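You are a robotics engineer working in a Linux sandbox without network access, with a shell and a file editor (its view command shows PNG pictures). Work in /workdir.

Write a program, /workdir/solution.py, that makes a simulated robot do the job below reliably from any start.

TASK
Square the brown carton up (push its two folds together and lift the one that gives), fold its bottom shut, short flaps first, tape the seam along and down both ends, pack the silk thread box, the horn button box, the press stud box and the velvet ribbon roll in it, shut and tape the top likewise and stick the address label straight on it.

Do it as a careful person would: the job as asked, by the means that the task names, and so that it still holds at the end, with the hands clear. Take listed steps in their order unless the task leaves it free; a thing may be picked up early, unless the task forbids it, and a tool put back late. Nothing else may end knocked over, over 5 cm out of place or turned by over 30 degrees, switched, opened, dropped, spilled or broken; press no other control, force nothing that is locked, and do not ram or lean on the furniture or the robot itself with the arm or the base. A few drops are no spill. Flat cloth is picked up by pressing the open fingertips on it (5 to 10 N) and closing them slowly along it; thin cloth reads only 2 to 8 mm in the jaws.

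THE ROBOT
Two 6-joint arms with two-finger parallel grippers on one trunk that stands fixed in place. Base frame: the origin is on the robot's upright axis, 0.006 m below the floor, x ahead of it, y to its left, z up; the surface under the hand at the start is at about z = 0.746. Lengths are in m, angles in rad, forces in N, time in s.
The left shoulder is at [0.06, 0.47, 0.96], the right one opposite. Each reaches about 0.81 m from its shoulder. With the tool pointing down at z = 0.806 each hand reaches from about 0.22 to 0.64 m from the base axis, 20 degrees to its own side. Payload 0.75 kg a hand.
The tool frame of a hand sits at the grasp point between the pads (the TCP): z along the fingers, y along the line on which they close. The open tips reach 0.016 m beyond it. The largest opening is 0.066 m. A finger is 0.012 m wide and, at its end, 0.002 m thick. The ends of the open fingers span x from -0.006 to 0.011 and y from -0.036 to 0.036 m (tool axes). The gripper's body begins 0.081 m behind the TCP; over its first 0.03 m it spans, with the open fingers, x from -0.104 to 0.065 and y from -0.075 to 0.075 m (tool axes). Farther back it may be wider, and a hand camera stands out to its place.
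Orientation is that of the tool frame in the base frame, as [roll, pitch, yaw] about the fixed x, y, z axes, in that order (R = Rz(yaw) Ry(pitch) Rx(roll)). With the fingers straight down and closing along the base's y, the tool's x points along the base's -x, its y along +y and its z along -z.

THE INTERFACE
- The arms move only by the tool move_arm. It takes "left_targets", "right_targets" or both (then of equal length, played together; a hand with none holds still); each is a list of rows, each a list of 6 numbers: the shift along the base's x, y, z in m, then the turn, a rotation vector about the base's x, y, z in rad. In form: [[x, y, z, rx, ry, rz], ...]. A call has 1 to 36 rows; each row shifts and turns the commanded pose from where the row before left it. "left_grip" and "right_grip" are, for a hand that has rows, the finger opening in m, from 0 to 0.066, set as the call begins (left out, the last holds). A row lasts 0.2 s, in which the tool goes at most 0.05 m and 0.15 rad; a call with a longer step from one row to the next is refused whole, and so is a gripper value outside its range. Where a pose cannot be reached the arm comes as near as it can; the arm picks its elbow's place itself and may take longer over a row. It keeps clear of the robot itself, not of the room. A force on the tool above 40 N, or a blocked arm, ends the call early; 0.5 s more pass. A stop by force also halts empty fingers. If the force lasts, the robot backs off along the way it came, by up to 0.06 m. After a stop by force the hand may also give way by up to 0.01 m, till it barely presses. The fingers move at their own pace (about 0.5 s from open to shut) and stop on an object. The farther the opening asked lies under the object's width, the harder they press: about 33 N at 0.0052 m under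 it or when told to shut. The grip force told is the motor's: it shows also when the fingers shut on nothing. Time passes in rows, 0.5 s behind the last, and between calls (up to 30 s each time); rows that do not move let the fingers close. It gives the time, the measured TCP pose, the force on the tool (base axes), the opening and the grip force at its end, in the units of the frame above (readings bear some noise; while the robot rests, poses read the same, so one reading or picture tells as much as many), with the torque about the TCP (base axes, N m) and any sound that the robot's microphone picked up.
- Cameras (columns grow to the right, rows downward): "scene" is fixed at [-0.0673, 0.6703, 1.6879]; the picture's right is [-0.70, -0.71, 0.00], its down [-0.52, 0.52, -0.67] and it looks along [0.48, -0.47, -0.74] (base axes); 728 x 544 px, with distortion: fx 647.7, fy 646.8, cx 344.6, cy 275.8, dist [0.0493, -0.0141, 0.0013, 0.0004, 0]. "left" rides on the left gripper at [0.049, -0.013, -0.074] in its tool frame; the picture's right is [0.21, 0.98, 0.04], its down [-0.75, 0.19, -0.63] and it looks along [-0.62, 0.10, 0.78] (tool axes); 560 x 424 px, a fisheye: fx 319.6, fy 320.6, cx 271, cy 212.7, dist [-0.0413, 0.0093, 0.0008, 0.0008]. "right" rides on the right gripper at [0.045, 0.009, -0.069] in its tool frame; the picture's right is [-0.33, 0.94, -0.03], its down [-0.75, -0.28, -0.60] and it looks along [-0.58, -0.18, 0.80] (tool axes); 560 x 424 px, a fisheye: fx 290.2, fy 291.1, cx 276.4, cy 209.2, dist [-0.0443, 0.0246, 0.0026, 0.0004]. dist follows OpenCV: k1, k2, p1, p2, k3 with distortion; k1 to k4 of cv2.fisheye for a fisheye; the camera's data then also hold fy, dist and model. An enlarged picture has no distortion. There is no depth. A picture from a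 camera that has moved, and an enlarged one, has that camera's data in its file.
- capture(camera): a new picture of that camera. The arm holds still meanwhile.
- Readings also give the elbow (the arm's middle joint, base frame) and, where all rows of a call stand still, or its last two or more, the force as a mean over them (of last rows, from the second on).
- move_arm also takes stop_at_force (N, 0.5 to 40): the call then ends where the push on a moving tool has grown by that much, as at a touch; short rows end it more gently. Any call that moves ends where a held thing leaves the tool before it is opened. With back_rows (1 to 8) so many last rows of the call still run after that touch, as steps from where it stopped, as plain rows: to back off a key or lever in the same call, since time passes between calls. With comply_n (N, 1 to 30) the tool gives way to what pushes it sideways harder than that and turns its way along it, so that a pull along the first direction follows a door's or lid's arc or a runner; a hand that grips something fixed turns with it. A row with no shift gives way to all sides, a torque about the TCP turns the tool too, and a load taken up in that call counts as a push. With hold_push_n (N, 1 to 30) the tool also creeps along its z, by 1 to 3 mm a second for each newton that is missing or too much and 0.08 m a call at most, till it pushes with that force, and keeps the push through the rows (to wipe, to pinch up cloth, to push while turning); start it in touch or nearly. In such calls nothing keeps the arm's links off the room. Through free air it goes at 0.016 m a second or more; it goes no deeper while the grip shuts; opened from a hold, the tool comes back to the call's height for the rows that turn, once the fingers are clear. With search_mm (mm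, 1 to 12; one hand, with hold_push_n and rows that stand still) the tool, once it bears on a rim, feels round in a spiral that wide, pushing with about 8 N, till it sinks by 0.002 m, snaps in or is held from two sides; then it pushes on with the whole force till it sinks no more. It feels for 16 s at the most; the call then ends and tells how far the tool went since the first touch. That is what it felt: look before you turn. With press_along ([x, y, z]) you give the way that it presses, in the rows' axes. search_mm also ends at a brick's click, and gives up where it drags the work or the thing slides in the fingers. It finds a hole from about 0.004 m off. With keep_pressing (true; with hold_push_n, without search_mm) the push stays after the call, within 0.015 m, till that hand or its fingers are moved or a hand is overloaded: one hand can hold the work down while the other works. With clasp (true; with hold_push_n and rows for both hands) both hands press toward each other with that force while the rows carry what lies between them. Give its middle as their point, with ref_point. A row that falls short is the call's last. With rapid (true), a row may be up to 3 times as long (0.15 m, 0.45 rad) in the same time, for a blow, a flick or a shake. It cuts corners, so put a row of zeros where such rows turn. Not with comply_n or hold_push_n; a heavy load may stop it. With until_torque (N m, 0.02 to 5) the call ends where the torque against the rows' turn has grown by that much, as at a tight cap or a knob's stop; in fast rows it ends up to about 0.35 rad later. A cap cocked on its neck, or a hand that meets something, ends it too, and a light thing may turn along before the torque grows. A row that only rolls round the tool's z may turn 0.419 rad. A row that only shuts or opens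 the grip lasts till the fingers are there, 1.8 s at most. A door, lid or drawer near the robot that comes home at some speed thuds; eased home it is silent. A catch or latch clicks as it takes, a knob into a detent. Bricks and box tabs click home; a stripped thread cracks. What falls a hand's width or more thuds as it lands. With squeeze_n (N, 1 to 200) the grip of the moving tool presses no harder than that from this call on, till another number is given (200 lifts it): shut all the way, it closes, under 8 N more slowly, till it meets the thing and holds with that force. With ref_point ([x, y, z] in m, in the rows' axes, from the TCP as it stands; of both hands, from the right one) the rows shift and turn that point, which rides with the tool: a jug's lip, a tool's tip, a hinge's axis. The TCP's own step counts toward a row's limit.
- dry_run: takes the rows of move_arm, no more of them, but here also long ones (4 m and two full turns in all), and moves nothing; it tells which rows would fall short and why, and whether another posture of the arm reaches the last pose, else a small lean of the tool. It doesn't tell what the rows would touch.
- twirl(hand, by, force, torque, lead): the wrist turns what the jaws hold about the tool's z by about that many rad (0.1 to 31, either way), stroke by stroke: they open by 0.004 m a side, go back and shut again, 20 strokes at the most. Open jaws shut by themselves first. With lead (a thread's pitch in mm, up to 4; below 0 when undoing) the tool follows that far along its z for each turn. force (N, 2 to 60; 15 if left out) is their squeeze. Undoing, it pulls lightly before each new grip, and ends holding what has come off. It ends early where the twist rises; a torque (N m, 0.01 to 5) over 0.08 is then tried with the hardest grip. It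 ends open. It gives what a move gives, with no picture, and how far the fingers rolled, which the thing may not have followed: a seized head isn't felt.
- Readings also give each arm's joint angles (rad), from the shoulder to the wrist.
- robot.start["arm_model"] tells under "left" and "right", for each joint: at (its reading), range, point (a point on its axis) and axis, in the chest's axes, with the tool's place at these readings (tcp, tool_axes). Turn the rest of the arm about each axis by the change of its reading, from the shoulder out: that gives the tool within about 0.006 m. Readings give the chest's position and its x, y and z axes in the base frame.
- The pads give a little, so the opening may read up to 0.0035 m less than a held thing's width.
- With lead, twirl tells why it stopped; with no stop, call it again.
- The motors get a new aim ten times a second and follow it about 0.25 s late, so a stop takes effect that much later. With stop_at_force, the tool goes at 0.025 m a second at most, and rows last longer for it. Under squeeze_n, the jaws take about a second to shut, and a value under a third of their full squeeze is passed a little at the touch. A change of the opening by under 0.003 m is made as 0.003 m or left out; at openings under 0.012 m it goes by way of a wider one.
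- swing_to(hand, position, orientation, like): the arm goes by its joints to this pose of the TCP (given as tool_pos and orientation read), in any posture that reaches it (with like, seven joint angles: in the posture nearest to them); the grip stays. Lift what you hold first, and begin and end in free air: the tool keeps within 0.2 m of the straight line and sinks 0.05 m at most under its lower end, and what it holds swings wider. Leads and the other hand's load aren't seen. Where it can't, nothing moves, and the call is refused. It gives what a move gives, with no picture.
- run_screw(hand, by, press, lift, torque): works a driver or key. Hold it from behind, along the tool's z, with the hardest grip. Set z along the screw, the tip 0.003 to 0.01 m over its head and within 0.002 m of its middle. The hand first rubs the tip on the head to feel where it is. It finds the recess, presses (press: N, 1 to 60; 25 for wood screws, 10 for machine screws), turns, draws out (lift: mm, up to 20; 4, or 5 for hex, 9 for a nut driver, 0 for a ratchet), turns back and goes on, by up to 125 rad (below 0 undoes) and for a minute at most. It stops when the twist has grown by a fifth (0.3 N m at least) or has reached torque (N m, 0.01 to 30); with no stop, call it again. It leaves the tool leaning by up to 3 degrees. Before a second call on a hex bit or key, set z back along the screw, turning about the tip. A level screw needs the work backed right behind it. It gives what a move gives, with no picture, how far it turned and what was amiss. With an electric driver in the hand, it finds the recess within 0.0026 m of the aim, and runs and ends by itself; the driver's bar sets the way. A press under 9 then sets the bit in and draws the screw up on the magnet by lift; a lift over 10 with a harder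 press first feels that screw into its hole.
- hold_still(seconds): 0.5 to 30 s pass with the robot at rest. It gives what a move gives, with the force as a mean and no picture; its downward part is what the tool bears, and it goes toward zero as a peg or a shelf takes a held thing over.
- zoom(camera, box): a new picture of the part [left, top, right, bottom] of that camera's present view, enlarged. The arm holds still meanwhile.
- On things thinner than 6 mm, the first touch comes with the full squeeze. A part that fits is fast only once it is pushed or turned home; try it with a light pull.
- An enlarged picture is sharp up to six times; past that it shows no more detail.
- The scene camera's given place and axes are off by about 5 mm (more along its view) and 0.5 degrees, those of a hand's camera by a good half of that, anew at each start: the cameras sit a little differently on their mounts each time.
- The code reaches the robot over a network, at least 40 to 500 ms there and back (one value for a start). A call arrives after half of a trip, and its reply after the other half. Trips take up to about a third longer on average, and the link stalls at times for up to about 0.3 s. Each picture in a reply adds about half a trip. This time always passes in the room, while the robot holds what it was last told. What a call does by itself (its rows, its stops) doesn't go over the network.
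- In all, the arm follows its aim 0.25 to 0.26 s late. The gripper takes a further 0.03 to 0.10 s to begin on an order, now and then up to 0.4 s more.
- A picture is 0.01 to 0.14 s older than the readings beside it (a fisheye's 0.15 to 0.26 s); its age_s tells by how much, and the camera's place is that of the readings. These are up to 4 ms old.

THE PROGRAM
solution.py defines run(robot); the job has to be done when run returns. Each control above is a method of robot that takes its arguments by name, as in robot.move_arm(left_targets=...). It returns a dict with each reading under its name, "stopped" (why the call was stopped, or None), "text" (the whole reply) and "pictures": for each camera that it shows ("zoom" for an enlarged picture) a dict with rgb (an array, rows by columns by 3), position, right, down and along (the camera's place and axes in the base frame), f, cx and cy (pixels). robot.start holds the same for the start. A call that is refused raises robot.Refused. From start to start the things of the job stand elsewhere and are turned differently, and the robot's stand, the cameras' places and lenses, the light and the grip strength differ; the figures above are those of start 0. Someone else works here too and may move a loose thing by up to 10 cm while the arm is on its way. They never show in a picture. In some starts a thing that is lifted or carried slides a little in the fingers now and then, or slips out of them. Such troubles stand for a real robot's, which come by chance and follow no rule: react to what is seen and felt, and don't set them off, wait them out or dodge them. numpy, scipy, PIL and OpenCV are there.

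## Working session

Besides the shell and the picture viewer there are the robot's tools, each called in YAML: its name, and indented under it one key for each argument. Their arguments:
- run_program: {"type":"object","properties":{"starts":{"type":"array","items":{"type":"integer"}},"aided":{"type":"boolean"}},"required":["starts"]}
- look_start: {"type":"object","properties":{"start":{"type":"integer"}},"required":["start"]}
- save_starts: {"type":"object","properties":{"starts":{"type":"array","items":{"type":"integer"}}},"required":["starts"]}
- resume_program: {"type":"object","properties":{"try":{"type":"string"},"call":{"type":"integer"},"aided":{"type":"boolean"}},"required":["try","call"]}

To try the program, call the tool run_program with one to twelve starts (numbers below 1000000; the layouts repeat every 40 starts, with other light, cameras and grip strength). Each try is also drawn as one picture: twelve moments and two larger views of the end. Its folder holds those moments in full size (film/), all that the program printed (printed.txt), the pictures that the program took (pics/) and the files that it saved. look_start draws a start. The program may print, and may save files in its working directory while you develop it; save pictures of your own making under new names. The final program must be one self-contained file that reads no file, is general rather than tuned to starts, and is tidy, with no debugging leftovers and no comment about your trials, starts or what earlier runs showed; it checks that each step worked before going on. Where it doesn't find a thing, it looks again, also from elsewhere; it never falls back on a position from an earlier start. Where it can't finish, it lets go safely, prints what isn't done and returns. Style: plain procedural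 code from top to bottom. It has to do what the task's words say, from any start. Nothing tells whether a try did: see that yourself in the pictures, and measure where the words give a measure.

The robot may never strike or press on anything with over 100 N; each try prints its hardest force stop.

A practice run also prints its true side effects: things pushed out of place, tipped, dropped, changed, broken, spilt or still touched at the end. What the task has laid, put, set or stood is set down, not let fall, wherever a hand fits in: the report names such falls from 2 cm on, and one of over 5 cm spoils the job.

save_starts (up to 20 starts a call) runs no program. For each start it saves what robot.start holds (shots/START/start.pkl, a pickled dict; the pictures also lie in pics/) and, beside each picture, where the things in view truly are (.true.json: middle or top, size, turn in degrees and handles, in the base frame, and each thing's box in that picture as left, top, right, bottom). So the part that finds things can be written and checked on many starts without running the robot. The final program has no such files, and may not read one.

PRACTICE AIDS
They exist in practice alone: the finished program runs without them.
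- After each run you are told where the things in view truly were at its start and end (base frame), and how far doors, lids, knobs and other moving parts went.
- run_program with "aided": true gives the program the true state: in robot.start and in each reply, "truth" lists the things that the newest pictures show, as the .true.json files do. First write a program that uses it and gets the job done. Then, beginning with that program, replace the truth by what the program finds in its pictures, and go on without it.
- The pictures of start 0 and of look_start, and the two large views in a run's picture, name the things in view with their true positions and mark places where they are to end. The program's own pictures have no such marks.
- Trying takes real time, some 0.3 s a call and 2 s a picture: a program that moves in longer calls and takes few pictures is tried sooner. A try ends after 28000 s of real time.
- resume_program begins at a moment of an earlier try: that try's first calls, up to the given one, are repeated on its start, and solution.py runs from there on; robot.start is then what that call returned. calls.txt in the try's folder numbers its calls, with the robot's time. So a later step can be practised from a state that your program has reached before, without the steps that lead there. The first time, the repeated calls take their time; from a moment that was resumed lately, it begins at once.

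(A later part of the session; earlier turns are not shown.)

```bash
cd /workdir && cat src/4_sight.py
```

```text
# ---------------------------------------------------------------- cameras
# S["errors"] has, for each camera, its shift and turn on its mount; for a hand's camera there follow
# its arm's joint offsets and the shift and turn of that arm's base.

PART = {"left": slice(0, 18), "right": slice(18, 36), "scene": slice(36, 42)}
ARM_SPREAD = np.array([3, 3, 3, 4, 4, 4, 15, 7, 7, 35, 30, 30, 3, 2, 2, 5, 6, 1]) / 1000
ERROR_SPREAD = np.r_[ARM_SPREAD, ARM_SPREAD, [0.007] * 3, [0.009] * 3]
STRAY = np.repeat([0.0007, 0.002], 3)


def note_errors(errors):
    S["errors"] = errors
    for side in SIDES:
        e = errors[PART[side]]
        ZERO[side], BASE[side] = e[6:12], (SHOULDER[side] + e[12:15], rot(e[15:]))


def placed(camera, errors):
    """A camera with the place and axes that follow from these errors."""
    name, (p, m), (o, b) = camera["name"], camera["mount"], (np.zeros(3), np.eye(3))
    e = errors[PART[name]]
    if name in SIDES:
        o, b = chain(camera["joints"] + e[6:12], SHOULDER[name] + e[12:15], rot(e[15:]))[2:]
    return dict(camera, position=o + b @ (p + e[:3]), axes=b @ rot(e[3:6]) @ m)


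def prepared(name, picture):
    """A picture with its camera's true place, its slopes of brightness, and what the robot hides in it."""
    p, m = np.array(picture["position"]), np.column_stack([picture[axis] for axis in ("right", "down", "along")])
    camera = dict(picture, name=name, mount=(p, m), robot=STAND + [upper_arm(side, joints(side)) for side in SIDES])
    free = np.ones(picture["rgb"].shape[:2], np.float32)
    for side in SIDES:
        if side != name:
            camera["robot"] += arm_blocks(side, joints(side), width(side))
            continue
        o, b = as_read(side, joints(side))
        camera.update(mount=((p - o) @ b, b.T @ m), joints=joints(side) - ZERO[side])
        for finger in np.split(fingers(width(side)), 2):
            cv2.fillConvexPoly(free, cv2.convexHull(project(dict(camera, axes=m), o + finger @ b.T).astype(np.int32)), 0)
    camera["free"] = cv2.erode(free, np.ones((13, 13)), borderValue=0)
    camera["shade"] = np.log(cv2.GaussianBlur(np.float32(picture["rgb"]), (0, 0), 1.0) + 15)
    camera["slopes"] = [cv2.Sobel(camera["shade"], -1, *order) / 8 * camera["free"][..., None] for order in ((1, 0), (0, 1))]
    return placed(camera, S["errors"])


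def look(*names, at=None, span=0.2):
    """New pictures of these cameras, and an enlarged one of the scene round a point if it is in view."""
    wait(0.5)
    cameras = [prepared(name, S["robot"].capture(camera=name)["pictures"][name]) for name in names]
    if at is not None:
        scene = S["scene"]
        size, middle = np.array(scene["free"].shape[::-1]), project(scene, at)
        half = size / size[1] * min(size[1] / 2, span * scene["f"] / np.linalg.norm(at - scene["position"]))
        if np.all(middle > 0) and np.all(middle < size):
            middle = np.clip(middle, half, size - half)
            box = np.r_[middle - half, middle + half].astype(int).tolist()
            cameras.append(prepared("scene", S["robot"].zoom(camera="scene", box=box)["pictures"]["zoom"]))
    return cameras


def project(camera, points):
    x, y, z = np.moveaxis((points - camera["position"]) @ camera["axes"], -1, 0)
    k = camera.get("dist")
    if camera.get("model") == "fisheye":
        r = np.hypot(x, y) + 1e-12
        t = np.minimum(np.arctan2(r, z), 1.5)
        s = t * (1 + k[0] * t ** 2 + k[1] * t ** 4 + k[2] * t ** 6 + k[3] * t ** 8) / r
        x, y = x * s, y * s
    else:
        x, y = x / np.maximum(z, 1e-3), y / np.maximum(z, 1e-3)
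        if k is not None:
            r = np.minimum(x * x + y * y, 1.2)
            s = 1 + k[0] * r + k[1] * r ** 2 + k[4] * r ** 3
            x, y = x * s + 2 * k[2] * x * y + k[3] * (r + 2 * x * x), y * s + k[2] * (r + 2 * y * y) + 2 * k[3] * x * y
    return np.stack([camera["cx"] + camera["f"] * x, camera["cy"] + camera.get("fy", camera["f"]) * y], -1)


def sample(image, pixels):
    return cv2.remap(image, pixels.astype(np.float32), None, cv2.INTER_LINEAR)


# ---------------------------------------------------------------- fitting edges to pictures
# Edges are an array of short strokes, each a pair of points.

def strokes(*chains):
    """Edges along chains of corners, which are given in mm."""
    found = []
    for corners in map(np.array, chains):
        for a, b in zip(corners, corners[1:]):
            n = max(1, round(np.linalg.norm(b - a) / 7))
            found.append((a + np.outer((np.arange(n) + 0.5) / n, b - a))[:, None] + np.outer([0, 1], unit(b - a)))
    return np.vstack(found) / 1000


def hidden(eye, points, blocks):
    """Which points lie behind blocks."""
    if not blocks:
        return np.zeros(len(points), bool)
    c, m, half = (np.array(v) for v in zip(*blocks))
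    start, ray = (eye - c[:, None]) @ m, (points - eye) @ m + 1e-12
    ends = (-half[:, None] - start) / ray, (half[:, None] - start) / ray
    enter, leave = np.minimum(*ends).max(-1), np.maximum(*ends).min(-1)
    return ((enter < leave) & (leave > 0) & (enter < 1 - 0.007 / np.linalg.norm(points - eye, axis=1))).any(0)


def in_view(camera, points, blocks):
    free = sample(camera["free"], project(camera, points)[None])[0] > 0.9
    return free & ~hidden(camera["position"], points, [*blocks, *camera["robot"]])


def trace(camera, edges):
    """Where strokes lie in a picture, and their normals there."""
    pixels, ahead = project(camera, edges).swapaxes(0, 1)
    return pixels, (ahead - pixels)[:, ::-1] * [-1, 1] / np.linalg.norm(ahead - pixels, axis=1, keepdims=True)


def crossings(camera, pixels, normals, reach, signed):
    """How clearly an edge crosses each normal, from 0 to 1, at each pixel within reach.
    A signed edge must get brighter along the normal."""
    places = pixels[:, None] + normals[:, None] * np.arange(-reach, reach + 1)[:, None]
    gx, gy = (sample(slope, places) for slope in camera["slopes"])
    nx, ny = normals.T[..., None, None]
    across, along = gx * nx + gy * ny, gy * nx - gx * ny
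    steep = across[..., 0] if signed else np.abs(across).max(-1)
    clear = np.maximum(steep - 1.5 * np.abs(along).max(-1), 0) * (steep >= ndimage.maximum_filter1d(steep, 3))
    return clear / (clear + (0.04 if signed else 0.012))


def fit(model, mean, cov, signed=False, rounds=3):
    """Bring edges onto those in the pictures. model(values) lists (camera, edges, hiding blocks) for each picture;
    mean and cov tell what is known of the values. Gives the new mean and cov, and how clearly each stroke was found."""
    root, random, n = np.linalg.cholesky(cov), np.random.default_rng(0), len(mean)
    u, info, found = np.zeros(n), np.eye(n), np.zeros(1)
    for scope, thin in ((1, 3), (0.3, 1), (0.1, 1))[:rounds]:
        views, *nudged = (model(mean + root @ (u + d)) for d in np.vstack([np.zeros(n), np.eye(n) * 0.01]))
        rows, traced = [], []
        for i, (camera, edges, blocks) in enumerate(views):
            seen = np.flatnonzero(in_view(camera, edges[::thin, 0], blocks)) * thin
            if len(seen):
                pixels, normals = trace(camera, edges[seen])
                rows.append(np.column_stack([((project(v[i][0], v[i][1][seen, 0]) - pixels) * normals).sum(1) * 100 for v in nudged]))
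                traced.append((camera, pixels, normals))
        if not rows:
            break
        slope = np.vstack(rows)
        reach = int(min(90, 8 + 2.5 * scope * np.percentile(np.linalg.norm(slope, axis=1), 90)))
        clear = np.vstack([crossings(*t, reach, signed) for t in traced])
        peaks = np.argsort(-clear)[:, :8]
        clear, peaks = np.take_along_axis(clear, peaks, 1), peaks - reach
        steps, each = np.arange(-reach, reach + 1)[:, None], np.arange(len(slope))
        tries = random.normal(0, scope, (2000, n)) * np.linspace(0, 1.6, 2000)[:, None] ** 0.5

        def look_up(table):
            return table[each, np.clip(np.rint(tries @ slope.T), -reach, reach).astype(int) + reach]

        for blur, keep in ((reach / 10 + 1.5, 40), (reach / 25 + 1.5, 16), (1.2, 8)):
            near = clear[:, None] * np.exp(-0.5 * np.float32((peaks[:, None] - steps) / blur) ** 2)
            pull, weight = np.take_along_axis(peaks, near.argmax(2), 1), near.max(2)
            weight[:, [0, -1]] = 0
            for _ in range(4):
                tries = tries[np.argsort(((tries + u) ** 2).sum(1) - 2 * look_up(weight).sum(1))[:keep]]
                weighted = look_up(weight)[:, None] * slope.T / (2 * blur) ** 2
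                infos = weighted @ slope + np.eye(n)
                tries = np.linalg.solve(infos, weighted @ look_up(pull)[..., None] - u[:, None])[..., 0]
        u, info, found = u + tries[0], infos[0], look_up(weight)[0]
    return mean + root @ u, root @ np.linalg.inv(info) @ root.T, found


def oblong(x, y, z, middle=(0, 0)):
    return [(middle[0] + i * x, middle[1] + j * y, z) for i, j in ((1, 1), (-1, 1), (-1, -1), (1, -1), (1, 1))]


def circle(radius, z, middle=(0, 0)):
    return [(middle[0] + radius * math.cos(a), middle[1] + radius * math.sin(a), z) for a in np.linspace(0, 2 * np.pi, 37)]


def put(edges, o, m):
    return o + edges @ m.T


# These two have the dark board to their left. The flat carton is counted from the middle of its left fold.
BOARD_EDGES = strokes(oblong(*BOARD * 1000, 0))
FLAT_EDGES = strokes([(126, -4, 6), (126, -146, 8)], [(126.5, -154, 13), (126.5, -356, 13)], [(0, 1.5, 7), (46, 1.5, 7)],
                     [(54, -2.3, 7.5), (120, -2.3, 7.5)], [(120, -357, 13), (54, -357, 13)], [(46, -361, 12.5), (0, -361, 12.5)],
                     [(120, -147.3, 12.5), (54, -147.3, 12.5)], [(54, -152.6, 13), (120, -152.6, 13)])
FLAT_EDGES = np.vstack([FLAT_EDGES, FLAT_EDGES[:, ::-1] * [-1, 1, 1]])


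def standing(v):
    """A place and level axes from x, y, z and a turn."""
    return np.array(v[:3]), rot(Z * v[3])


def best_fit(model, seeds, cov, signed=False):
    """The best fit from several first guesses."""
    fits = sorted((fit(model, seed, cov, signed, 1) for seed in seeds), key=lambda f: -(f[2] - 0.2).sum())
    return max((fit(model, f[0], cov, signed) for f in fits[:3]), key=lambda f: (f[2] - 0.2).sum())


def match(views):
    """How well edges lie on those in the pictures as they are."""
    total = 0.0
    for camera, edges, blocks in views:
        seen = in_view(camera, edges[:, 0], blocks)
        if seen.any():
            total += (crossings(camera, *trace(camera, edges[seen]), 3, False)[:, 1:-1].max(1) - 0.25).sum()
    return total


# ---------------------------------------------------------------- finding things
# A shape gives a thing's edges and blocks from its x, y, z, turn and further values.
# A hue is a direction in the plane of red against green and blue against green.

EYE, GAZE = np.array([0.045, 0, -0.087]), unit([-0.45, 0, 0.9])
HUES = dict(zip(GOODS, np.array([(0.22, 0.3), (-0.24, -0.33), (-0.12, 0.26), (0.8, -0.15)])))
GUN_EDGES = strokes(circle(54.2, 54.3, (36, 8.7)), circle(37.8, 54.3, (36, 8.7)), oblong(65, 11, 42.8, (-87, -17.7)))
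LABEL_EDGES = strokes(oblong(57, 38, 0))
FLAP_EDGES = [strokes([(0, -y, 4), (0, -y, 75), (0, y, 75), (0, y, 4)]) for y in (104, 74)]
WALL_EDGES = [[strokes([(1, -y, z), (1, y, z), (1, y, -low), (1, -y, -low)]) for y, z, low in walls]
              for walls in (((107, 50.5, 52), (77, 46.5, 50)), ((107, 50.5, 125.5), (77, 46.5, 123)))]


def watch(side, target, far, turn=0, tilts=(20, 10, 30, 0)):
    """Take a free hand to where its camera sees a point from its own side."""
    heading = heading_of(target - SHOULDER[side]) + turn
    poses = ((target - m @ (EYE + GAZE * (far + more)), m) for more in (0, 0.06, -0.06, 0.12) for m in (
        tool(tilt, heading + swing, 0) for swing, tilt in product((0, 20, -20, 40, -40), tilts)))
    travel(side, [choose("look", poses, lambda at: margin(side, [at], 0.066, beside=resting(other(side))))], 0.066)


def rest(*sides):
    """Take hands out of the way, to where they overlook the work place."""
    for side in sides:
        watch(side, S["place"][0] + Z * 0.02, 0.55 if side == "left" else 0.38)


def chroma(camera, points):
    shade = sample(camera["shade"], project(camera, points))
    return shade[..., ::2] - shade[..., 1:2] - S["cast"][camera["name"]]


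def tinted_spots(cameras, hue, around, blocks):
    """The likeliest places, level with a point and round it, of something that has a hue."""
    grid = around + np.moveaxis(np.mgrid[-0.3:0.3:0.005, -0.6:0.6:0.005, :1], 0, -1)[:, :, 0]
    votes = np.zeros(grid.shape[:2])
    for camera in cameras:
        tint = chroma(camera, grid)
        tinted = tint @ unit(hue) > np.maximum(0.5 * np.linalg.norm(hue), 0.9 * np.linalg.norm(tint, axis=2))
        if tinted.any():
            votes[tinted] += in_view(camera, grid[tinted], blocks)
    votes = ndimage.gaussian_filter(votes, 4.5) - 0.7 * ndimage.gaussian_filter(votes, 12)
    peaks = (votes == ndimage.maximum_filter(votes, 7)) & (votes > 0.01)
    return grid[peaks][np.argsort(-votes[peaks])[:3]]


def round_about(mean):
    return [np.r_[mean[:4] + [x, y, 0, turn], mean[4:]] for x, y, turn in
            product(np.arange(-0.09, 0.1, 0.045), np.arange(-0.09, 0.1, 0.045), (-0.25, 0, 0.25))]


def shown(cameras, shape, blocks):
    """The model of a shape in pictures, among other blocks."""
    def model(v):
        edges, own = shape(v)
        return [(camera, edges, [*own, *blocks]) for camera in cameras]
    return model


def looks(what, target, *sides, span=0.2):
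    """Pictures of a place: first from where the hands are, then with these free hands taken elsewhere."""
    yield look(*SIDES, at=target, span=span)
    for far, turn in ((0.3, 0), (0.36, 40), (0.42, -40)):
        for side in sides:
            watch(side, target, far + 0.12 * (len(sides) - 1) * (side == "left"), turn)
        yield look(*SIDES, at=target, span=span + 0.1)
    raise Trouble(f"the {what} can't be found")


def locate(what, shape, mean, spread, least, own, *sides, signed=False):
    """Fit a shape where it is thought to be, or else round about; own names its blocks in the room."""
    for cameras in looks(what, shape(mean)[0].mean((0, 1)), *sides):
        for seeds in ([mean], round_about(mean)):
            v, _, found = best_fit(shown(cameras, shape, blocks_but("leaflet", "board", *own)), seeds, np.diag(spread) ** 2, signed)
            if found.mean() > least and len(found) > 30:
                return v


def table_model(cameras, flat):
    """The board, and the flat carton if asked, as the cameras see them. The values are the errors,
    the board's place and turn, the carton's x, y and turn, and a stray shift and turn of the camera."""
    def model(v):
        edges = [put(BOARD_EDGES, *standing(v[42:46]))] + [put(FLAT_EDGES, *standing(v[[46, 47, 44, 48]]))] * flat
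        errors = v[:42] + np.tile(np.r_[v[49:], np.zeros(12)], 3)[:42]
        return [(placed(camera, errors), np.vstack(edges), []) for camera in cameras]
    return model


def find_board():
    """First values for the table's model, from a look over the whole table."""
    middle = np.array([0.45, -0.2, 0.752])
    cov = np.diag(np.r_[ERROR_SPREAD, 0.025, 0.025, 0.01, 0.05, 0.02, 0.02, 0.08, STRAY] ** 2)
    watch("left", middle + Y * 0.25, 0.45, tilts=(0, 10))
    watch("right", middle - Y * 0.05, 0.5, -30, (0, 10))
    for cameras in looks("board with the flat carton", middle, *SIDES, span=1):
        seeds = (np.r_[S["errors"], middle + [x, y, 0], turn, np.zeros(9)] for x, y, turn in
                 product(np.arange(-0.09, 0.1, 0.06), np.arange(-0.3, 0.25, 0.06), np.arange(-0.3, 0.31, 0.12)))
        v = best_fit(table_model(cameras, False), seeds, cov, True)[0]
        o, b = standing(v[42:46])
        seeds = (np.r_[v[:46], seed[[0, 1, 3]], v[49:]] for seed in round_about(np.r_[o + b[:, 1] * 0.18, v[45]]))
        v, _, found = best_fit(table_model(cameras, True), seeds, cov, True)
        if found.mean() > 0.45:
            return np.r_[S["errors"], v[42:]], cov, cameras


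def viewing_poses(side):
    """A round of very different postures in which a hand's camera sees the flat carton."""
    o, k = S["flat"]
    random, found = np.random.default_rng(1), []
    for _ in range(3000):
        m = tool(*random.uniform([0, -180, -180], [85, 180, 180]))
        p = o - k[:, 1] * random.uniform(*((0, 0.1) if side == "left" else (0.1, 0.3))) - m @ (EYE + GAZE * random.uniform(0.27, 0.42))
        if len(found) < 60 and (m @ GAZE)[2] < -0.6 and p[2] > o[2] + 0.13 and margin(side, [(p, m)], 0.066, beside=resting(other(side))) > 0.02:
            found.append(postures(side, [(p, m)])[1][0])
    picked = [S[side]["q"]]
    for _ in range(9):
        picked.append(max(found, key=lambda q: np.linalg.norm((q - picked) * [2, 2, 2, 1, 1, 0.5], axis=1).min()))
    return [forward(side, q)[2:] for q in sorted(picked[1:], key=lambda q: q[5])]


def survey():
    """Find the board, learn the errors of cameras and arms from many views of it, and find the things on it."""
    def note_table():
        note_errors(v[:42])
        o, b = S["board"] = standing(v[42:46])
        S["flat"] = standing(v[[46, 47, 44, 48]])
        S["room"].update(board=[block(o, b, (-200, -600, -100), (600, 600, 0))],
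                         leaflet=[block(o + b @ [0.2, 0, -0.012], b @ spin(Y, 30), (0, -280, 0), (100, 340, 300))])

    def learn(camera):
        new = fit(table_model([camera], True), np.r_[v[:49], 0 * STRAY], block_diag(cov[:49, :49], np.diag(STRAY ** 2)), True)
        return new[:2] if new[2].mean() > 0.4 else (v, cov)

    note_errors(np.zeros(42))
    S["scene"] = prepared("scene", S["robot"].start["pictures"]["scene"])
    S["room"] = {"board": [block(np.zeros(3), np.eye(3), (200, -900, 600), (900, 600, 850))]}
    v, cov, cameras = find_board()
    for camera in cameras[::-1]:
        v, cov = learn(camera)
    note_table()
    for side in SIDES[::-1]:
        travel(other(side), [(SHOULDER[other(side)] * [5, 1.2, 1.1], tool(0, 0, 0))])
        for at in viewing_poses(side):
            travel(side, [at])
            v, cov = learn(*look(side))
    note_table()
    o, b = S["board"]
    S["scene"], *cameras = (placed(camera, v) for camera in (S["scene"], *cameras))
    bare = put(strokes(oblong(160, 410, 0))[:, 0], o, b)
    S["cast"] = dict.fromkeys(PART, 0)
    for camera in cameras:
        S["cast"][camera["name"]] = np.median(chroma(camera, bare[None, in_view(camera, bare, [])])[0], axis=0)
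    S["gun"], S["label"] = (o + b @ [0, -0.32, 0], b @ spin(Z, 10)), (o + b @ [0.08, 0.3, 0.075], b)
    watch("left", o + b @ [0, 0.3, 0], 0.33, tilts=(0, 10, 20))
    watch("right", S["gun"][0], 0.33, tilts=(0, 10, 20))
    find_gun()
    find_label()
    for name in GOODS:
        find_good(name, "left")
    find_flat()


def values(o, m):
    return np.r_[o, heading_of(m[:, 1]) * DEG - np.pi / 2]


def find_flat():
    S["flat"] = standing(locate("flat carton", lambda v: (put(FLAT_EDGES, *standing(v)), []), values(*S["flat"]),
                                [0.015, 0.015, 0.0005, 0.08], 0.45, CARTON, "right", signed=True))
    S["room"]["walls"] = [block(*S["flat"], (-126, -362, 0), (126, 0, 12))]


def find_gun():
    S["gun"] = standing(locate("tape gun", lambda v: (put(GUN_EDGES, *standing(v)), []), values(ground(S["gun"][0]), S["gun"][1]),
                               [0.015, 0.015, 0.001, 0.1], 0.55, ["gun"], "right"))
    S["room"]["gun"] = gun_blocks(*S["gun"])


def find_roller():
    """See how the tape gun sits in the jaws."""
    def sitting(v):
        axes = rot(v[3:]) @ S["roller"][1]
        return v[:3] - axes @ HANDLE, axes

    cameras = look("right", at=pose("right")[0])
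    v, _, found = fit(shown(cameras[:1], lambda v: (put(put(GUN_EDGES, *sitting(v)), *pose("right")), []), []),
                      np.zeros(6), np.diag([0.003, 0.001, 0.003, 0.02, 0.06, 0.02]) ** 2)
    if found.mean() > 0.35:
        g, axes = sitting(v)
        S["roller"], S["held"]["right"] = (g + axes @ ROLLER, axes), gun_blocks(g, axes)


def find_label():
    S["label"] = standing(locate("address label", lambda v: (put(LABEL_EDGES[:, ::-1], *standing(v)), []), values(*S["label"]),
                                 [0.015, 0.015, 0.001, 0.08], 0.55, ["label", "feeder"], "left", signed=True))
    S["room"].update(feeder=[block(*S["label"], (-38, -60, -75), (85, 60, 1))], label=[block(*S["label"], (-58, -38, -3), (57, 38, 2))])


def find_good(name, side):
    """Find one of the goods by its colour, and fit its outline."""
    half = np.array(GOODS[name]) / 2
    x, y, z = half * [1, 1, 2]
    if "roll" in name:
        edges, cores = strokes(circle(x, z), circle(x, 0)), [(Z * z / 2, spin(Z, a), half * [0.72, 0.72, 1]) for a in (0, 30, 60)]
    else:
        edges = strokes(oblong(x, y, z), oblong(0.9 * x, 0.73 * y, z), oblong(x, y, 0), *zip(oblong(x, y, 0)[1:], oblong(x, y, z)[1:]))
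        cores = [(Z * z / 2, np.eye(3), half)]

    def shape(v):
        return put(edges * v[4], *standing(v)), moved([(c * v[4] / 1000, k, h * v[4] / 1000) for c, k, h in cores], *standing(v))

    last = S["room"].pop(name, [])
    around = ground(last[0][0] if last else S["label"][0] - X * 0.08) + Z * 0.02
    blocks = blocks_but("leaflet", "board")
    for cameras in looks(name, around, side):
        seeds = [np.r_[ground(spot), turn, 1] for spot in tinted_spots(cameras, HUES[name], around, blocks)
                 for turn in np.arange(0, 3, 9 if "roll" in name else 0.4)]
        seeds += [np.r_[values(ground(c), k), size[0] * 1000 / x] for c, k, size in last]
        if seeds:
            spread = [0.012, 0.012, 0.002, 0.001 if "roll" in name else 0.15, 0.04]
            v, _, found = best_fit(shown(cameras, shape, blocks), seeds, np.diag(spread) ** 2)
            if found.mean() > 0.45 and len(found) > 25:
                o, k = standing(v)
                S["room"][name] = [(o + Z * z * v[4] / 2000, k, half * v[4] / 1000)]
                return


def tube_shape(c, k, shear, flaps, bottom_open):
    """Edges and thin blocks of the carton with its upper flaps at these angles."""
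    edges, blocks = [], []
    for i, angle in enumerate(flaps):
        o, m = wall_frame(c, k, i, shear)
        hinge, axes = o + m[:, 2] * HINGE[i % 2], m @ spin(Y, -angle)
        wide, high = 1000 * HALF[1 - i % 2], 1000 * HINGE[i % 2]
        edges += [put(FLAP_EDGES[i % 2], hinge, axes), put(WALL_EDGES[bottom_open][i % 2], o, m)]
        blocks += [block(hinge, axes, (-0.2, 4 - wide, 1), (0.2, wide - 4, 73)),
                   block(o, m, (-0.2, -wide, -high - 73 * bottom_open), (0.2, wide, high))]
    return np.vstack(edges), blocks


def find_lying():
    """Find the opened carton as it lies on its lower long wall."""
    o, k = S["flat"]

    def lying(v):
        c, m = standing(v)
        return c + m @ spin(X, -v[4]) @ Z * HALF[0], m @ spin(Y, -90), v[4]

    def shape(v):
        return tube_shape(*lying(v), v[5:], True)

    seeds = [np.r_[values(o + k @ [0, y - HALF[1], CARD / 2], k), shear, 0, 0, 0, 0]
             for y, shear in product(np.arange(-0.08, 0.09, 0.04), range(-15, 61, 15))]
    for cameras in looks("opened carton", lying(seeds[0])[0] + k[:, 1] * 0.08, *SIDES):
        v, _, found = best_fit(shown(cameras, shape, blocks_but("leaflet", "board", *CARTON)), seeds,
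                               np.diag([0.02, 0.02, 0.0005, 0.12, 8, 4, 4, 4, 4]) ** 2)
        if found.mean() > 0.35:
            return lying(v)


def find_carton(*free):
    """Find the standing carton and the angles of its upper flaps."""
    c, k = S["carton"]
    bottom_open = bool(c[2] - S["board"][0][2] > 0.09)
    spread = np.array([0.015, 0.015, 0.0005, 0.1, 6 if bottom_open else 1, 10, 10, 10, 10])
    mean = np.r_[values(c, k), S["shear"], S["flaps"]]
    for cameras in looks("carton", c + Z * 0.02, *free):
        model = shown(cameras, lambda v: tube_shape(*standing(v), v[4], v[5:], bottom_open), blocks_but("leaflet", "board", *CARTON))
        for seeds in ([mean], round_about(mean)):
            v = best_fit(model, seeds, np.diag(spread) ** 2)[0]
            for i in range(5, 9):
                v[i] = max([v[i], *range(-78, 112, 3)], key=lambda angle: match(model(np.r_[v[:i], angle, v[i + 1:]])) - 0.05 * abs(angle - mean[i]))
            v, _, found = fit(model, v, np.diag(spread / 3) ** 2)
            if found.mean() > 0.35:
                return note_carton(np.r_[v[:2], c[2]], standing(v)[1], v[5:], v[4])
```

```bash
cd /workdir && sed -n 1,380p src/5_job.py
```

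```text
# ---------------------------------------------------------------- picking and putting

def see_carton():
    rest("right", "left")
    find_carton(*SIDES)


def nip(side):
    """Shut the jaws on a flap."""
    if grip(side, 0.0, squeeze_n=200) < 0.0008:
        raise Trouble("a flap was missed")


def grasps(name):
    """Poses in which to take one of the goods, the upright ones first."""
    c, k, half = S["room"][name][0]
    turns = range(0, 360, 30) if "roll" in name else (0, 180)
    leans = sorted(product(range(-40, 41, 10), range(-24, 25, 8)), key=lambda v: abs(v[0]) + 2 * abs(v[1]))
    for (pitch, bank), turn in product(leans, turns):
        m = k @ spin(Z, turn) @ spin(X, bank) @ spin(Y, 180 + pitch)
        yield c + Z * (half[2] - 0.007) + m[:, 2] * (0.007 + half[1] * math.sin(abs(bank) * DEG) / 2), m


def in_jaws(name, at):
    """The block of one of the goods once the jaws have squared it to themselves."""
    c, k, half = S["room"][name][0]
    across = at[1][:, 1]
    along = unit(np.cross(across, Z))
    return c, np.column_stack([along, across, np.cross(along, across)]), half


def from_above(p, m):
    return [(p - m[:, 2] * 0.03 + Z * 0.04, m), (p - m[:, 2] * 0.03, m), (p, m)]


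def grasp_margin(side, name, at):
    return margin(side, from_above(*at), 0.066, touch=("board", name))


def lowered(side, spot, m):
    """The pose, with these tool axes, in which what the hand holds comes down on a spot."""
    c, k, half = S["held"][side][0]
    return spot + Z * (np.abs((m @ k)[2]) @ half) - m @ c, m


def pick(side, name):
    """Take one of the goods, looking at it again from just above."""
    for _ in range(4):
        at = choose(f"take the {name}", grasps(name), lambda at: grasp_margin(side, name, at), 0.008)
        travel(side, from_above(*at), 0.066)
        before = S["room"][name][0]
        find_good(name, side)
        c, k, half = S["room"][name][0]
        if np.linalg.norm(c - before[0]) > 0.015:
            continue
        at = min(grasps(name), key=lambda new: np.abs(new[1] - at[1]).sum())
        go(side, *from_above(*at)[1])
        settle(side)
        go(side, *at, step=0.008)
        if abs(grip(side, 0.0, squeeze_n=12) - 2 * half[1]) < 0.008:
            hold(side, [in_jaws(name, at)], at)
            del S["room"][name]
            shift(side, Z * 0.05, step=0.012)
            return
        grip(side, 0.066)
        go(side, *from_above(*at)[0])
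    raise Trouble(f"the {name} can't be gripped")


def let_go(side, name):
    """Open the jaws a little, and note where what they held now stands."""
    c, k, half = moved(S["held"][side], *pose(side))[0]
    foot = c - Z * (np.abs(k[2]) @ half)
    grip(side, min(0.066, width(side) + 0.012))
    hold(side)
    S["room"][name] = [(foot + Z * half[2], spin(Z, heading_of(k[:, 0])), half)]


def set_down(side, name, spots, suits):
    """Put what a hand holds on the first of these spots where it suits what comes next."""
    o, _ = S["board"]
    held = S["held"][side][0]
    leans = sorted(product(range(-20, 21, 10), repeat=2), key=np.linalg.norm)[:21]

    def options():
        for spot, turn in product(spots, range(0, 180, 30)):
            S["room"][name] = [(spot + Z * held[2][2], spin(Z, turn), held[2])]
            fits = apart(S["room"][name], blocks_but(name, "board")) > 0.02 and suits()
            del S["room"][name]
            for (pitch, bank), back in product(leans if fits else [], (0, 180)):
                yield lowered(side, spot, spin(Z, turn + back) @ spin(X, bank) @ spin(Y, pitch) @ held[1].T)

    p, m = choose(f"set the {name} down", options(), lambda at: grasp_margin(side, name, at), 0.008)
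    travel(side, [(p + Z * 0.05, m), (p, m)])
    go(side, p - Z * 0.002, step=0.01)
    let_go(side, name)
    move(**{side: from_above(p, m)[1::-1]}, step=0.015)


def board_spots(cost):
    """Places all over the board's top, the cheapest first."""
    o, b = S["board"]
    return sorted((o + b @ [x, y, 0] for x, y in product(np.arange(-0.145, 0.15, 0.02), np.arange(-0.385, 0.4, 0.02))), key=cost)


def move_aside(name, suits):
    """Put one of the goods where it is not in the way."""
    was = S["room"][name][0][0]
    side = max(SIDES, key=lambda s: max(min(grasp_margin(s, name, at), 0.008) for at in grasps(name)))
    pick(side, name)
    set_down(side, name, board_spots(lambda p: np.linalg.norm(p - was) + 0.8 * np.linalg.norm(p - SHOULDER[side])), suits)


# ---------------------------------------------------------------- squaring up

def fold_shifts(angle, front):
    """How far the left and the right fold have moved once the carton is opened to an angle
    and its lower long wall is raised to another."""
    end, front = (angle - front) * DEG, front * DEG
    return (np.array([0, 0, 0.21 * math.sin(front)]),
            np.array([0, 0.36 - 0.21 * math.cos(front) - 0.15 * math.cos(end), 0.15 * math.sin(end) - 0.0055]))


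def left_fold_way(option):
    """The left hand's poses: over its fold, beside it, on the board, pushing, lifted, and leaning away."""
    o, k = S["flat"]
    x, tilt, turn, roll = option
    return [(o + k @ [x, y, z], k @ tool(lean, -90 + turn, roll)) for y, z, lean in (
        (0.04, 0.09, tilt), (0.016, 0.02, tilt), (0.016, 0, tilt), (-0.008, 0, tilt), (-0.004, 0.2, tilt),
        (0.03, 0.05, 44))]


def left_fold_margin(option, skip=()):
    return margin("left", left_fold_way(option), touch=("board", "walls"), skip=skip)


def left_fold_options():
    return [(x, tilt, turn, roll) for xs in ((-0.025, 0, -0.04, 0.025), (-0.075, -0.1))
            for tilt, turn, x, roll in product((23, 30, 38), (0, 15, -15, 30), xs, (180, 0))]


def make_room():
    """Move goods that are in the way of the left hand at its fold, or of the standing carton."""
    def in_way(option):
        return [name for name in GOODS if left_fold_margin(option, set(GOODS) - {name}) < 0.006]

    def off_work_place(name):
        return apart(S["room"][name], [tube_block(*S["place"])]) > 0.03

    possible = [option for option in left_fold_options() if left_fold_margin(option, GOODS) > 0.008]
    if not possible:
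        raise Trouble("the carton's left fold is out of reach")
    option = min(possible, key=lambda option: len(in_way(option)))
    for name in GOODS:
        if name in in_way(option) or not off_work_place(name):
            move_aside(name, lambda: off_work_place(name) and left_fold_margin(option, set(S["room"]) - {name}) > 0.008
                       and apart(S["room"][name], arm_blocks("left", posture("left", *left_fold_way(option)[2]), 0)) > 0.015)


def square_up():
    """Push the two folds together, lift the right one and crease the walls beyond square."""
    o, k = S["flat"]
    y = k[:, 1]
    option = choose("reach the left fold", left_fold_options(), left_fold_margin, 0.01)
    _, _, (left, left_axes), *_, away = left_fold_way(option)
    right = o + k @ [max(option[0], -0.04), -0.378, 0]

    def right_way(m):
        return [(right + Z * 0.09, m), (right, m)] + [(right + y * 0.016 + k @ fold_shifts(*a)[1], m) for a in ((60, 10), (137, 68))]

    right_axes = choose("reach the right fold", (k @ tool(tilt, 90 + turn, roll) for tilt, turn, roll in
                                                 product((25, 20, 30), (0, -15, 15, -30), (180, 0))),
                        lambda m: margin("right", right_way(m), touch=("board", "walls")), 0.01)
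    travel("left", left_fold_way(option), 0.0)
    travel("right", right_way(right_axes), 0.0)
    move([(left + Z * 0.02, left_axes)], [(right + Z * 0.02, right_axes)])
    move([(left - Z * 0.008, left_axes)], [(right - Z * 0.008, right_axes)], step=0.006)
    left[2], right[2] = pose("left")[0][2] - 0.003, pose("right")[0][2] + 0.002
    move([(left, left_axes)], [(right, right_axes)])
    line = unit((left - right) * [1, 1, 0])
    lean = rotvec(away[1] @ left_axes.T)

    def level(side, p, m, force):
        return np.r_[pushing(side, p, m, force)[0][:2], p[2]], m

    def push(*stages, step=0.006):
        """Go through stages of opening angle, angle of the lower wall, force and lean of the left hand."""
        fine = [stage for a, b in zip(stages, stages[1:]) for stage in np.linspace(a, b, 7)[1:]]
        move([level("left", left - y * 0.012 + k @ fold_shifts(a, front)[0], rot(lean * part) @ left_axes, -line * force)
              for a, front, force, part in fine],
             [level("right", right + y * 0.012 + k @ fold_shifts(a, front)[1], right_axes, line * force)
              for a, front, force, _ in fine], step=step)

    push((2, 0, 0, 0), (2, 0, 16, 0), step=0.004)
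    push((2, 0, 17, 0), (12, 0, 13, 0), (30, 0, 8, 0), (66, 14, 4, 0))
    push((66, 14, 4, 0), (100, 36, 4, 0), (137, 68, 4, 0), step=0.012)
    wait(10)
    push((137, 68, 4, 0), (118, 42, 3, 0.7), (104, 14, 2, 1), step=0.012)
    go("left", *away, step=0.005)
    shift("right", -y * 0.04, step=0.005)
    move([(away[0] + Z * 0.06 + y * 0.02, away[1])], [(aim("right")[0] + Z * 0.05 - y * 0.03, right_axes)])
    S["room"]["walls"] = [tube_block(o + k @ [0, -HALF[1], HALF[0] + CARD / 2], k @ spin(Y, -90))]


def work_place():
    """Where the carton is to stand: on the board, clear of gun and feeder, and handy for both arms."""
    o, b = S["board"]
    for spot in board_spots(lambda p: np.linalg.norm((p[:2] - [0.395, -0.18]) * [1.2, 1])):
        c = spot + Z * (HINGE[0] + FLAP)
        k = spin(Z, heading_of(c - SHOULDER["right"]) - 7)
        if (np.all((np.abs((c - o) @ b) + np.abs(b.T @ k) @ tube_block(c, k)[2])[:2] < [0.22, 0.43])
                and apart([tube_block(c, k)], S["room"]["gun"] + S["room"]["feeder"] + S["room"]["label"]) > 0.085):
            return c, k
    raise Trouble("there is no place for the carton")


def stand_up(c, k, shear):
    """Take the lying carton by its upper bottom flap and stand it on its top flaps at the work place.
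    A short drag over the board at the end pulls it square."""
    S["room"]["walls"] = [tube_block(c, k)]
    goal, goal_axes = S["place"]
    turn, drag = rotvec(goal_axes @ k.T), goal_axes[:, 1] * 0.03

    def carried(at, part):
        m = rot(turn * part) @ k
        middle = c + (goal - drag - c) * part
        middle[2] = S["board"][0][2] + np.abs(m[2]) @ tube_block(c, k)[2] + 0.03
        in_line = frame(at[1][:, 2] * [1, 1, 0], at[1][:, 0])
        return middle + m @ k.T @ (at[0] - c), m @ k.T @ in_line

    def way(at):
        p, m = at
        return [(p - m[:, 2] * 0.045, m), at] + [carried(at, part) for part in np.linspace(0, 1, 10)]

    def pinches():
        for pitch, yaw, sign in product((9, 18), (0, 15, 30, -15), (1, -1)):
            z = k @ spin(X, yaw) @ spin(Y, pitch) @ -Z
            yield c + k @ [HALF[0] * math.cos(shear * DEG), 0, HINGE[0] + FLAP - 0.02], frame(z, sign * np.cross(z, Z))

    at = choose("stand the carton up", pinches(), lambda at: margin("right", way(at), 0.04, skip=("walls",)))
    poses = way(at)
    travel("right", poses, 0.04)
    settle("right")
    go("right", *at, step=0.01)
    nip("right")
    move(right=poses[2:], step=0.012)
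    settle("right")
    shift("right", -Z * 0.04, step=0.006)
    shift("right", drag, step=0.005)
    grip("right", 0.03)
    shift("right", Z * 0.045)
    note_carton(goal, goal_axes, [0] * 4)


# ---------------------------------------------------------------- flaps

def sweep(i, goal):
    return np.linspace(S["flaps"][i] + (-22 if goal > 0 else 30), goal, 9)


def push_way(i, option, goal, reach):
    """The poses in which a fingertip comes down beside a flap and pushes it in to an angle."""
    c, k = S["carton"]
    offset, m = option
    points = []
    for angle in sweep(i, goal):
        hinge, axes = flap_frame(c, k, i, angle)
        points.append(hinge + axes @ [math.copysign(0.005, goal), 0, np.interp(abs(angle), [20, 80], [0.06, reach])] + offset)
    return [(p, m) for p in (np.r_[points[0][:2], c[2] + LID + FLAP + 0.025], *points)]


def push_margin(side, i, option, goal, reach, **options):
    flap = [[flap_block(*S["carton"], i, sorted((a, goal, S["flaps"][i]))[1])] for a in (S["flaps"][i], *sweep(i, goal))]
    return margin(side, push_way(i, option, goal, reach), near=flap, skip=FLAPS[i:i + 1], **options)


def slanting(headings, offset=(0, 0)):
    k = S["carton"][1]
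    return [(k[:, :2] @ offset, k @ tool(tilt, heading, roll)) for tilt, heading, roll in
            product((35, 45, 25, 55, 65, 15, 75), headings, (0, 180, 90, -90))]


def upright():
    k = S["carton"][1]
    return [(k[:, 0] * across, k @ spin(Y, pitch) @ spin(X, bank) @ frame(-Z, sign * X)) for bank, pitch, across, sign in
            product((0, 10, -10, 20), (10, -10, 20, -20, 0), (-0.03, -0.015, -0.045, 0, 0.02, 0.035), (1, -1))]


def way_back(way):
    return way[-2:3:-2] + way[:1]


def push_flap(side, i, options, goal, reach):
    """Push a flap to an angle while the other hand holds the carton, and stay there. Gives the way back."""
    option = choose(f"push the {FLAPS[i]}", options, lambda option: push_margin(
        side, i, option, goal, reach, touch=() if i % 2 else CARTON, beside=resting(other(side))))
    way = push_way(i, option, goal, reach)
    travel(side, way, 0.0)
    move(**{side: way[1:]}, step=0.012)
    return way_back(way)


def push_pair(left, right, goal):
    """Push two opposite flaps at once, so that the carton stays where it is; each hand has a flap and options."""
    index, options = (dict(zip(SIDES, v)) for v in zip(left, right))

    def way(side, option):
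        return push_way(index[side], option, goal, 0.045)

    plan = choose_pair("bend the flaps", options, way,
                       lambda side, option: push_margin(side, index[side], option, goal, 0.045, touch=CARTON if goal > 0 else ()))
    ways = {side: way(side, plan[side]) for side in SIDES}
    for side in SIDES[::-1]:
        travel(side, ways[side], 0.0)
    move(**{side: ways[side][1:2] for side in SIDES})
    move(**{side: ways[side][2:] for side in SIDES})
    wait(6)
    move(**{side: way_back(ways[side]) for side in SIDES})
    note_flaps({i: 0.53 * goal for i in index.values()})


def bend_short_flaps(goal):
    push_pair((1, slanting((-90, -110, -70, -130, -50))), (3, slanting((90, 70, 110, 50))), goal)


def pinch_way(i, option, goal):
    """The poses in which a hand comes to a flap's edge, takes it by its faces and turns it to an angle."""
    along, pitch, sign = option
    poses = []
    for angle in np.linspace(S["flaps"][i], goal, 9):
        hinge, axes = flap_frame(*S["carton"], i, angle)
        z = axes @ spin(X, -pitch) @ -Z
        poses.append((hinge + axes @ [0, along, FLAP - 0.024], frame(z, sign * np.cross(z, axes[:, 0]))))
    return [drawn_back(*poses[0]), *poses]


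def drawn_back(p, m):
    return p - m[:, 2] * 0.06, m


def pinch(ways):
    """Take flaps by their faces, at the start of these ways."""
    for side in sorted(ways, reverse=True):
        travel(side, ways[side], 0.036)
    settle(*ways)
    move(**{side: way[1:2] for side, way in ways.items()}, step=0.012)
    for side in ways:
        nip(side)


def release(ways):
    """Let go of flaps at the end of these ways."""
    move(**{side: way[-1:] for side, way in ways.items()}, turn=0.07)
    for side in ways:
        grip(side, 0.02)
    move(**{side: [drawn_back(*way[-1])] for side, way in ways.items()}, step=0.015)


def brace():
    """Crease the left flap inward on its own. It then keeps the open tube from shearing flat under a push."""
    options = product((60, 56, 52, 48, 44), product((0, 0.02, -0.02, 0.035, -0.035), (0, 10, -10, 20, -20), (1, -1)))
    goal, option = choose("crease the left flap", options, lambda both: margin(
        "right", pinch_way(1, both[1], both[0]), 0.02, skip=FLAPS[1:2]), 0.004)
    way = pinch_way(1, option, goal)
    pinch({"right": way})
    move(right=way[2:], turn=0.07)
    wait(10)
    release({"right": pinch_way(1, option, 0.55 * goal)})
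    note_flaps({1: 0.5 * goal})


def hold_seam():
    """Bring the far flap down beside the near one, and pin both with the open left hand."""
    c, k = S["carton"]
    hold_down(([(c + k @ [x, y, LID + z], k @ tool(tilt, -90 + turn, roll)) for x, z in ((0.032, 0.08), (0.028, 0.045), (0.008, 0.025), (0, -0.006))]
               for y, turn, tilt, roll in product((0.08, 0.09), (0, 12, -12, 24, -24), (35, 45, 55, 25), (0, 180))),
              0.066, resting("right"))
```

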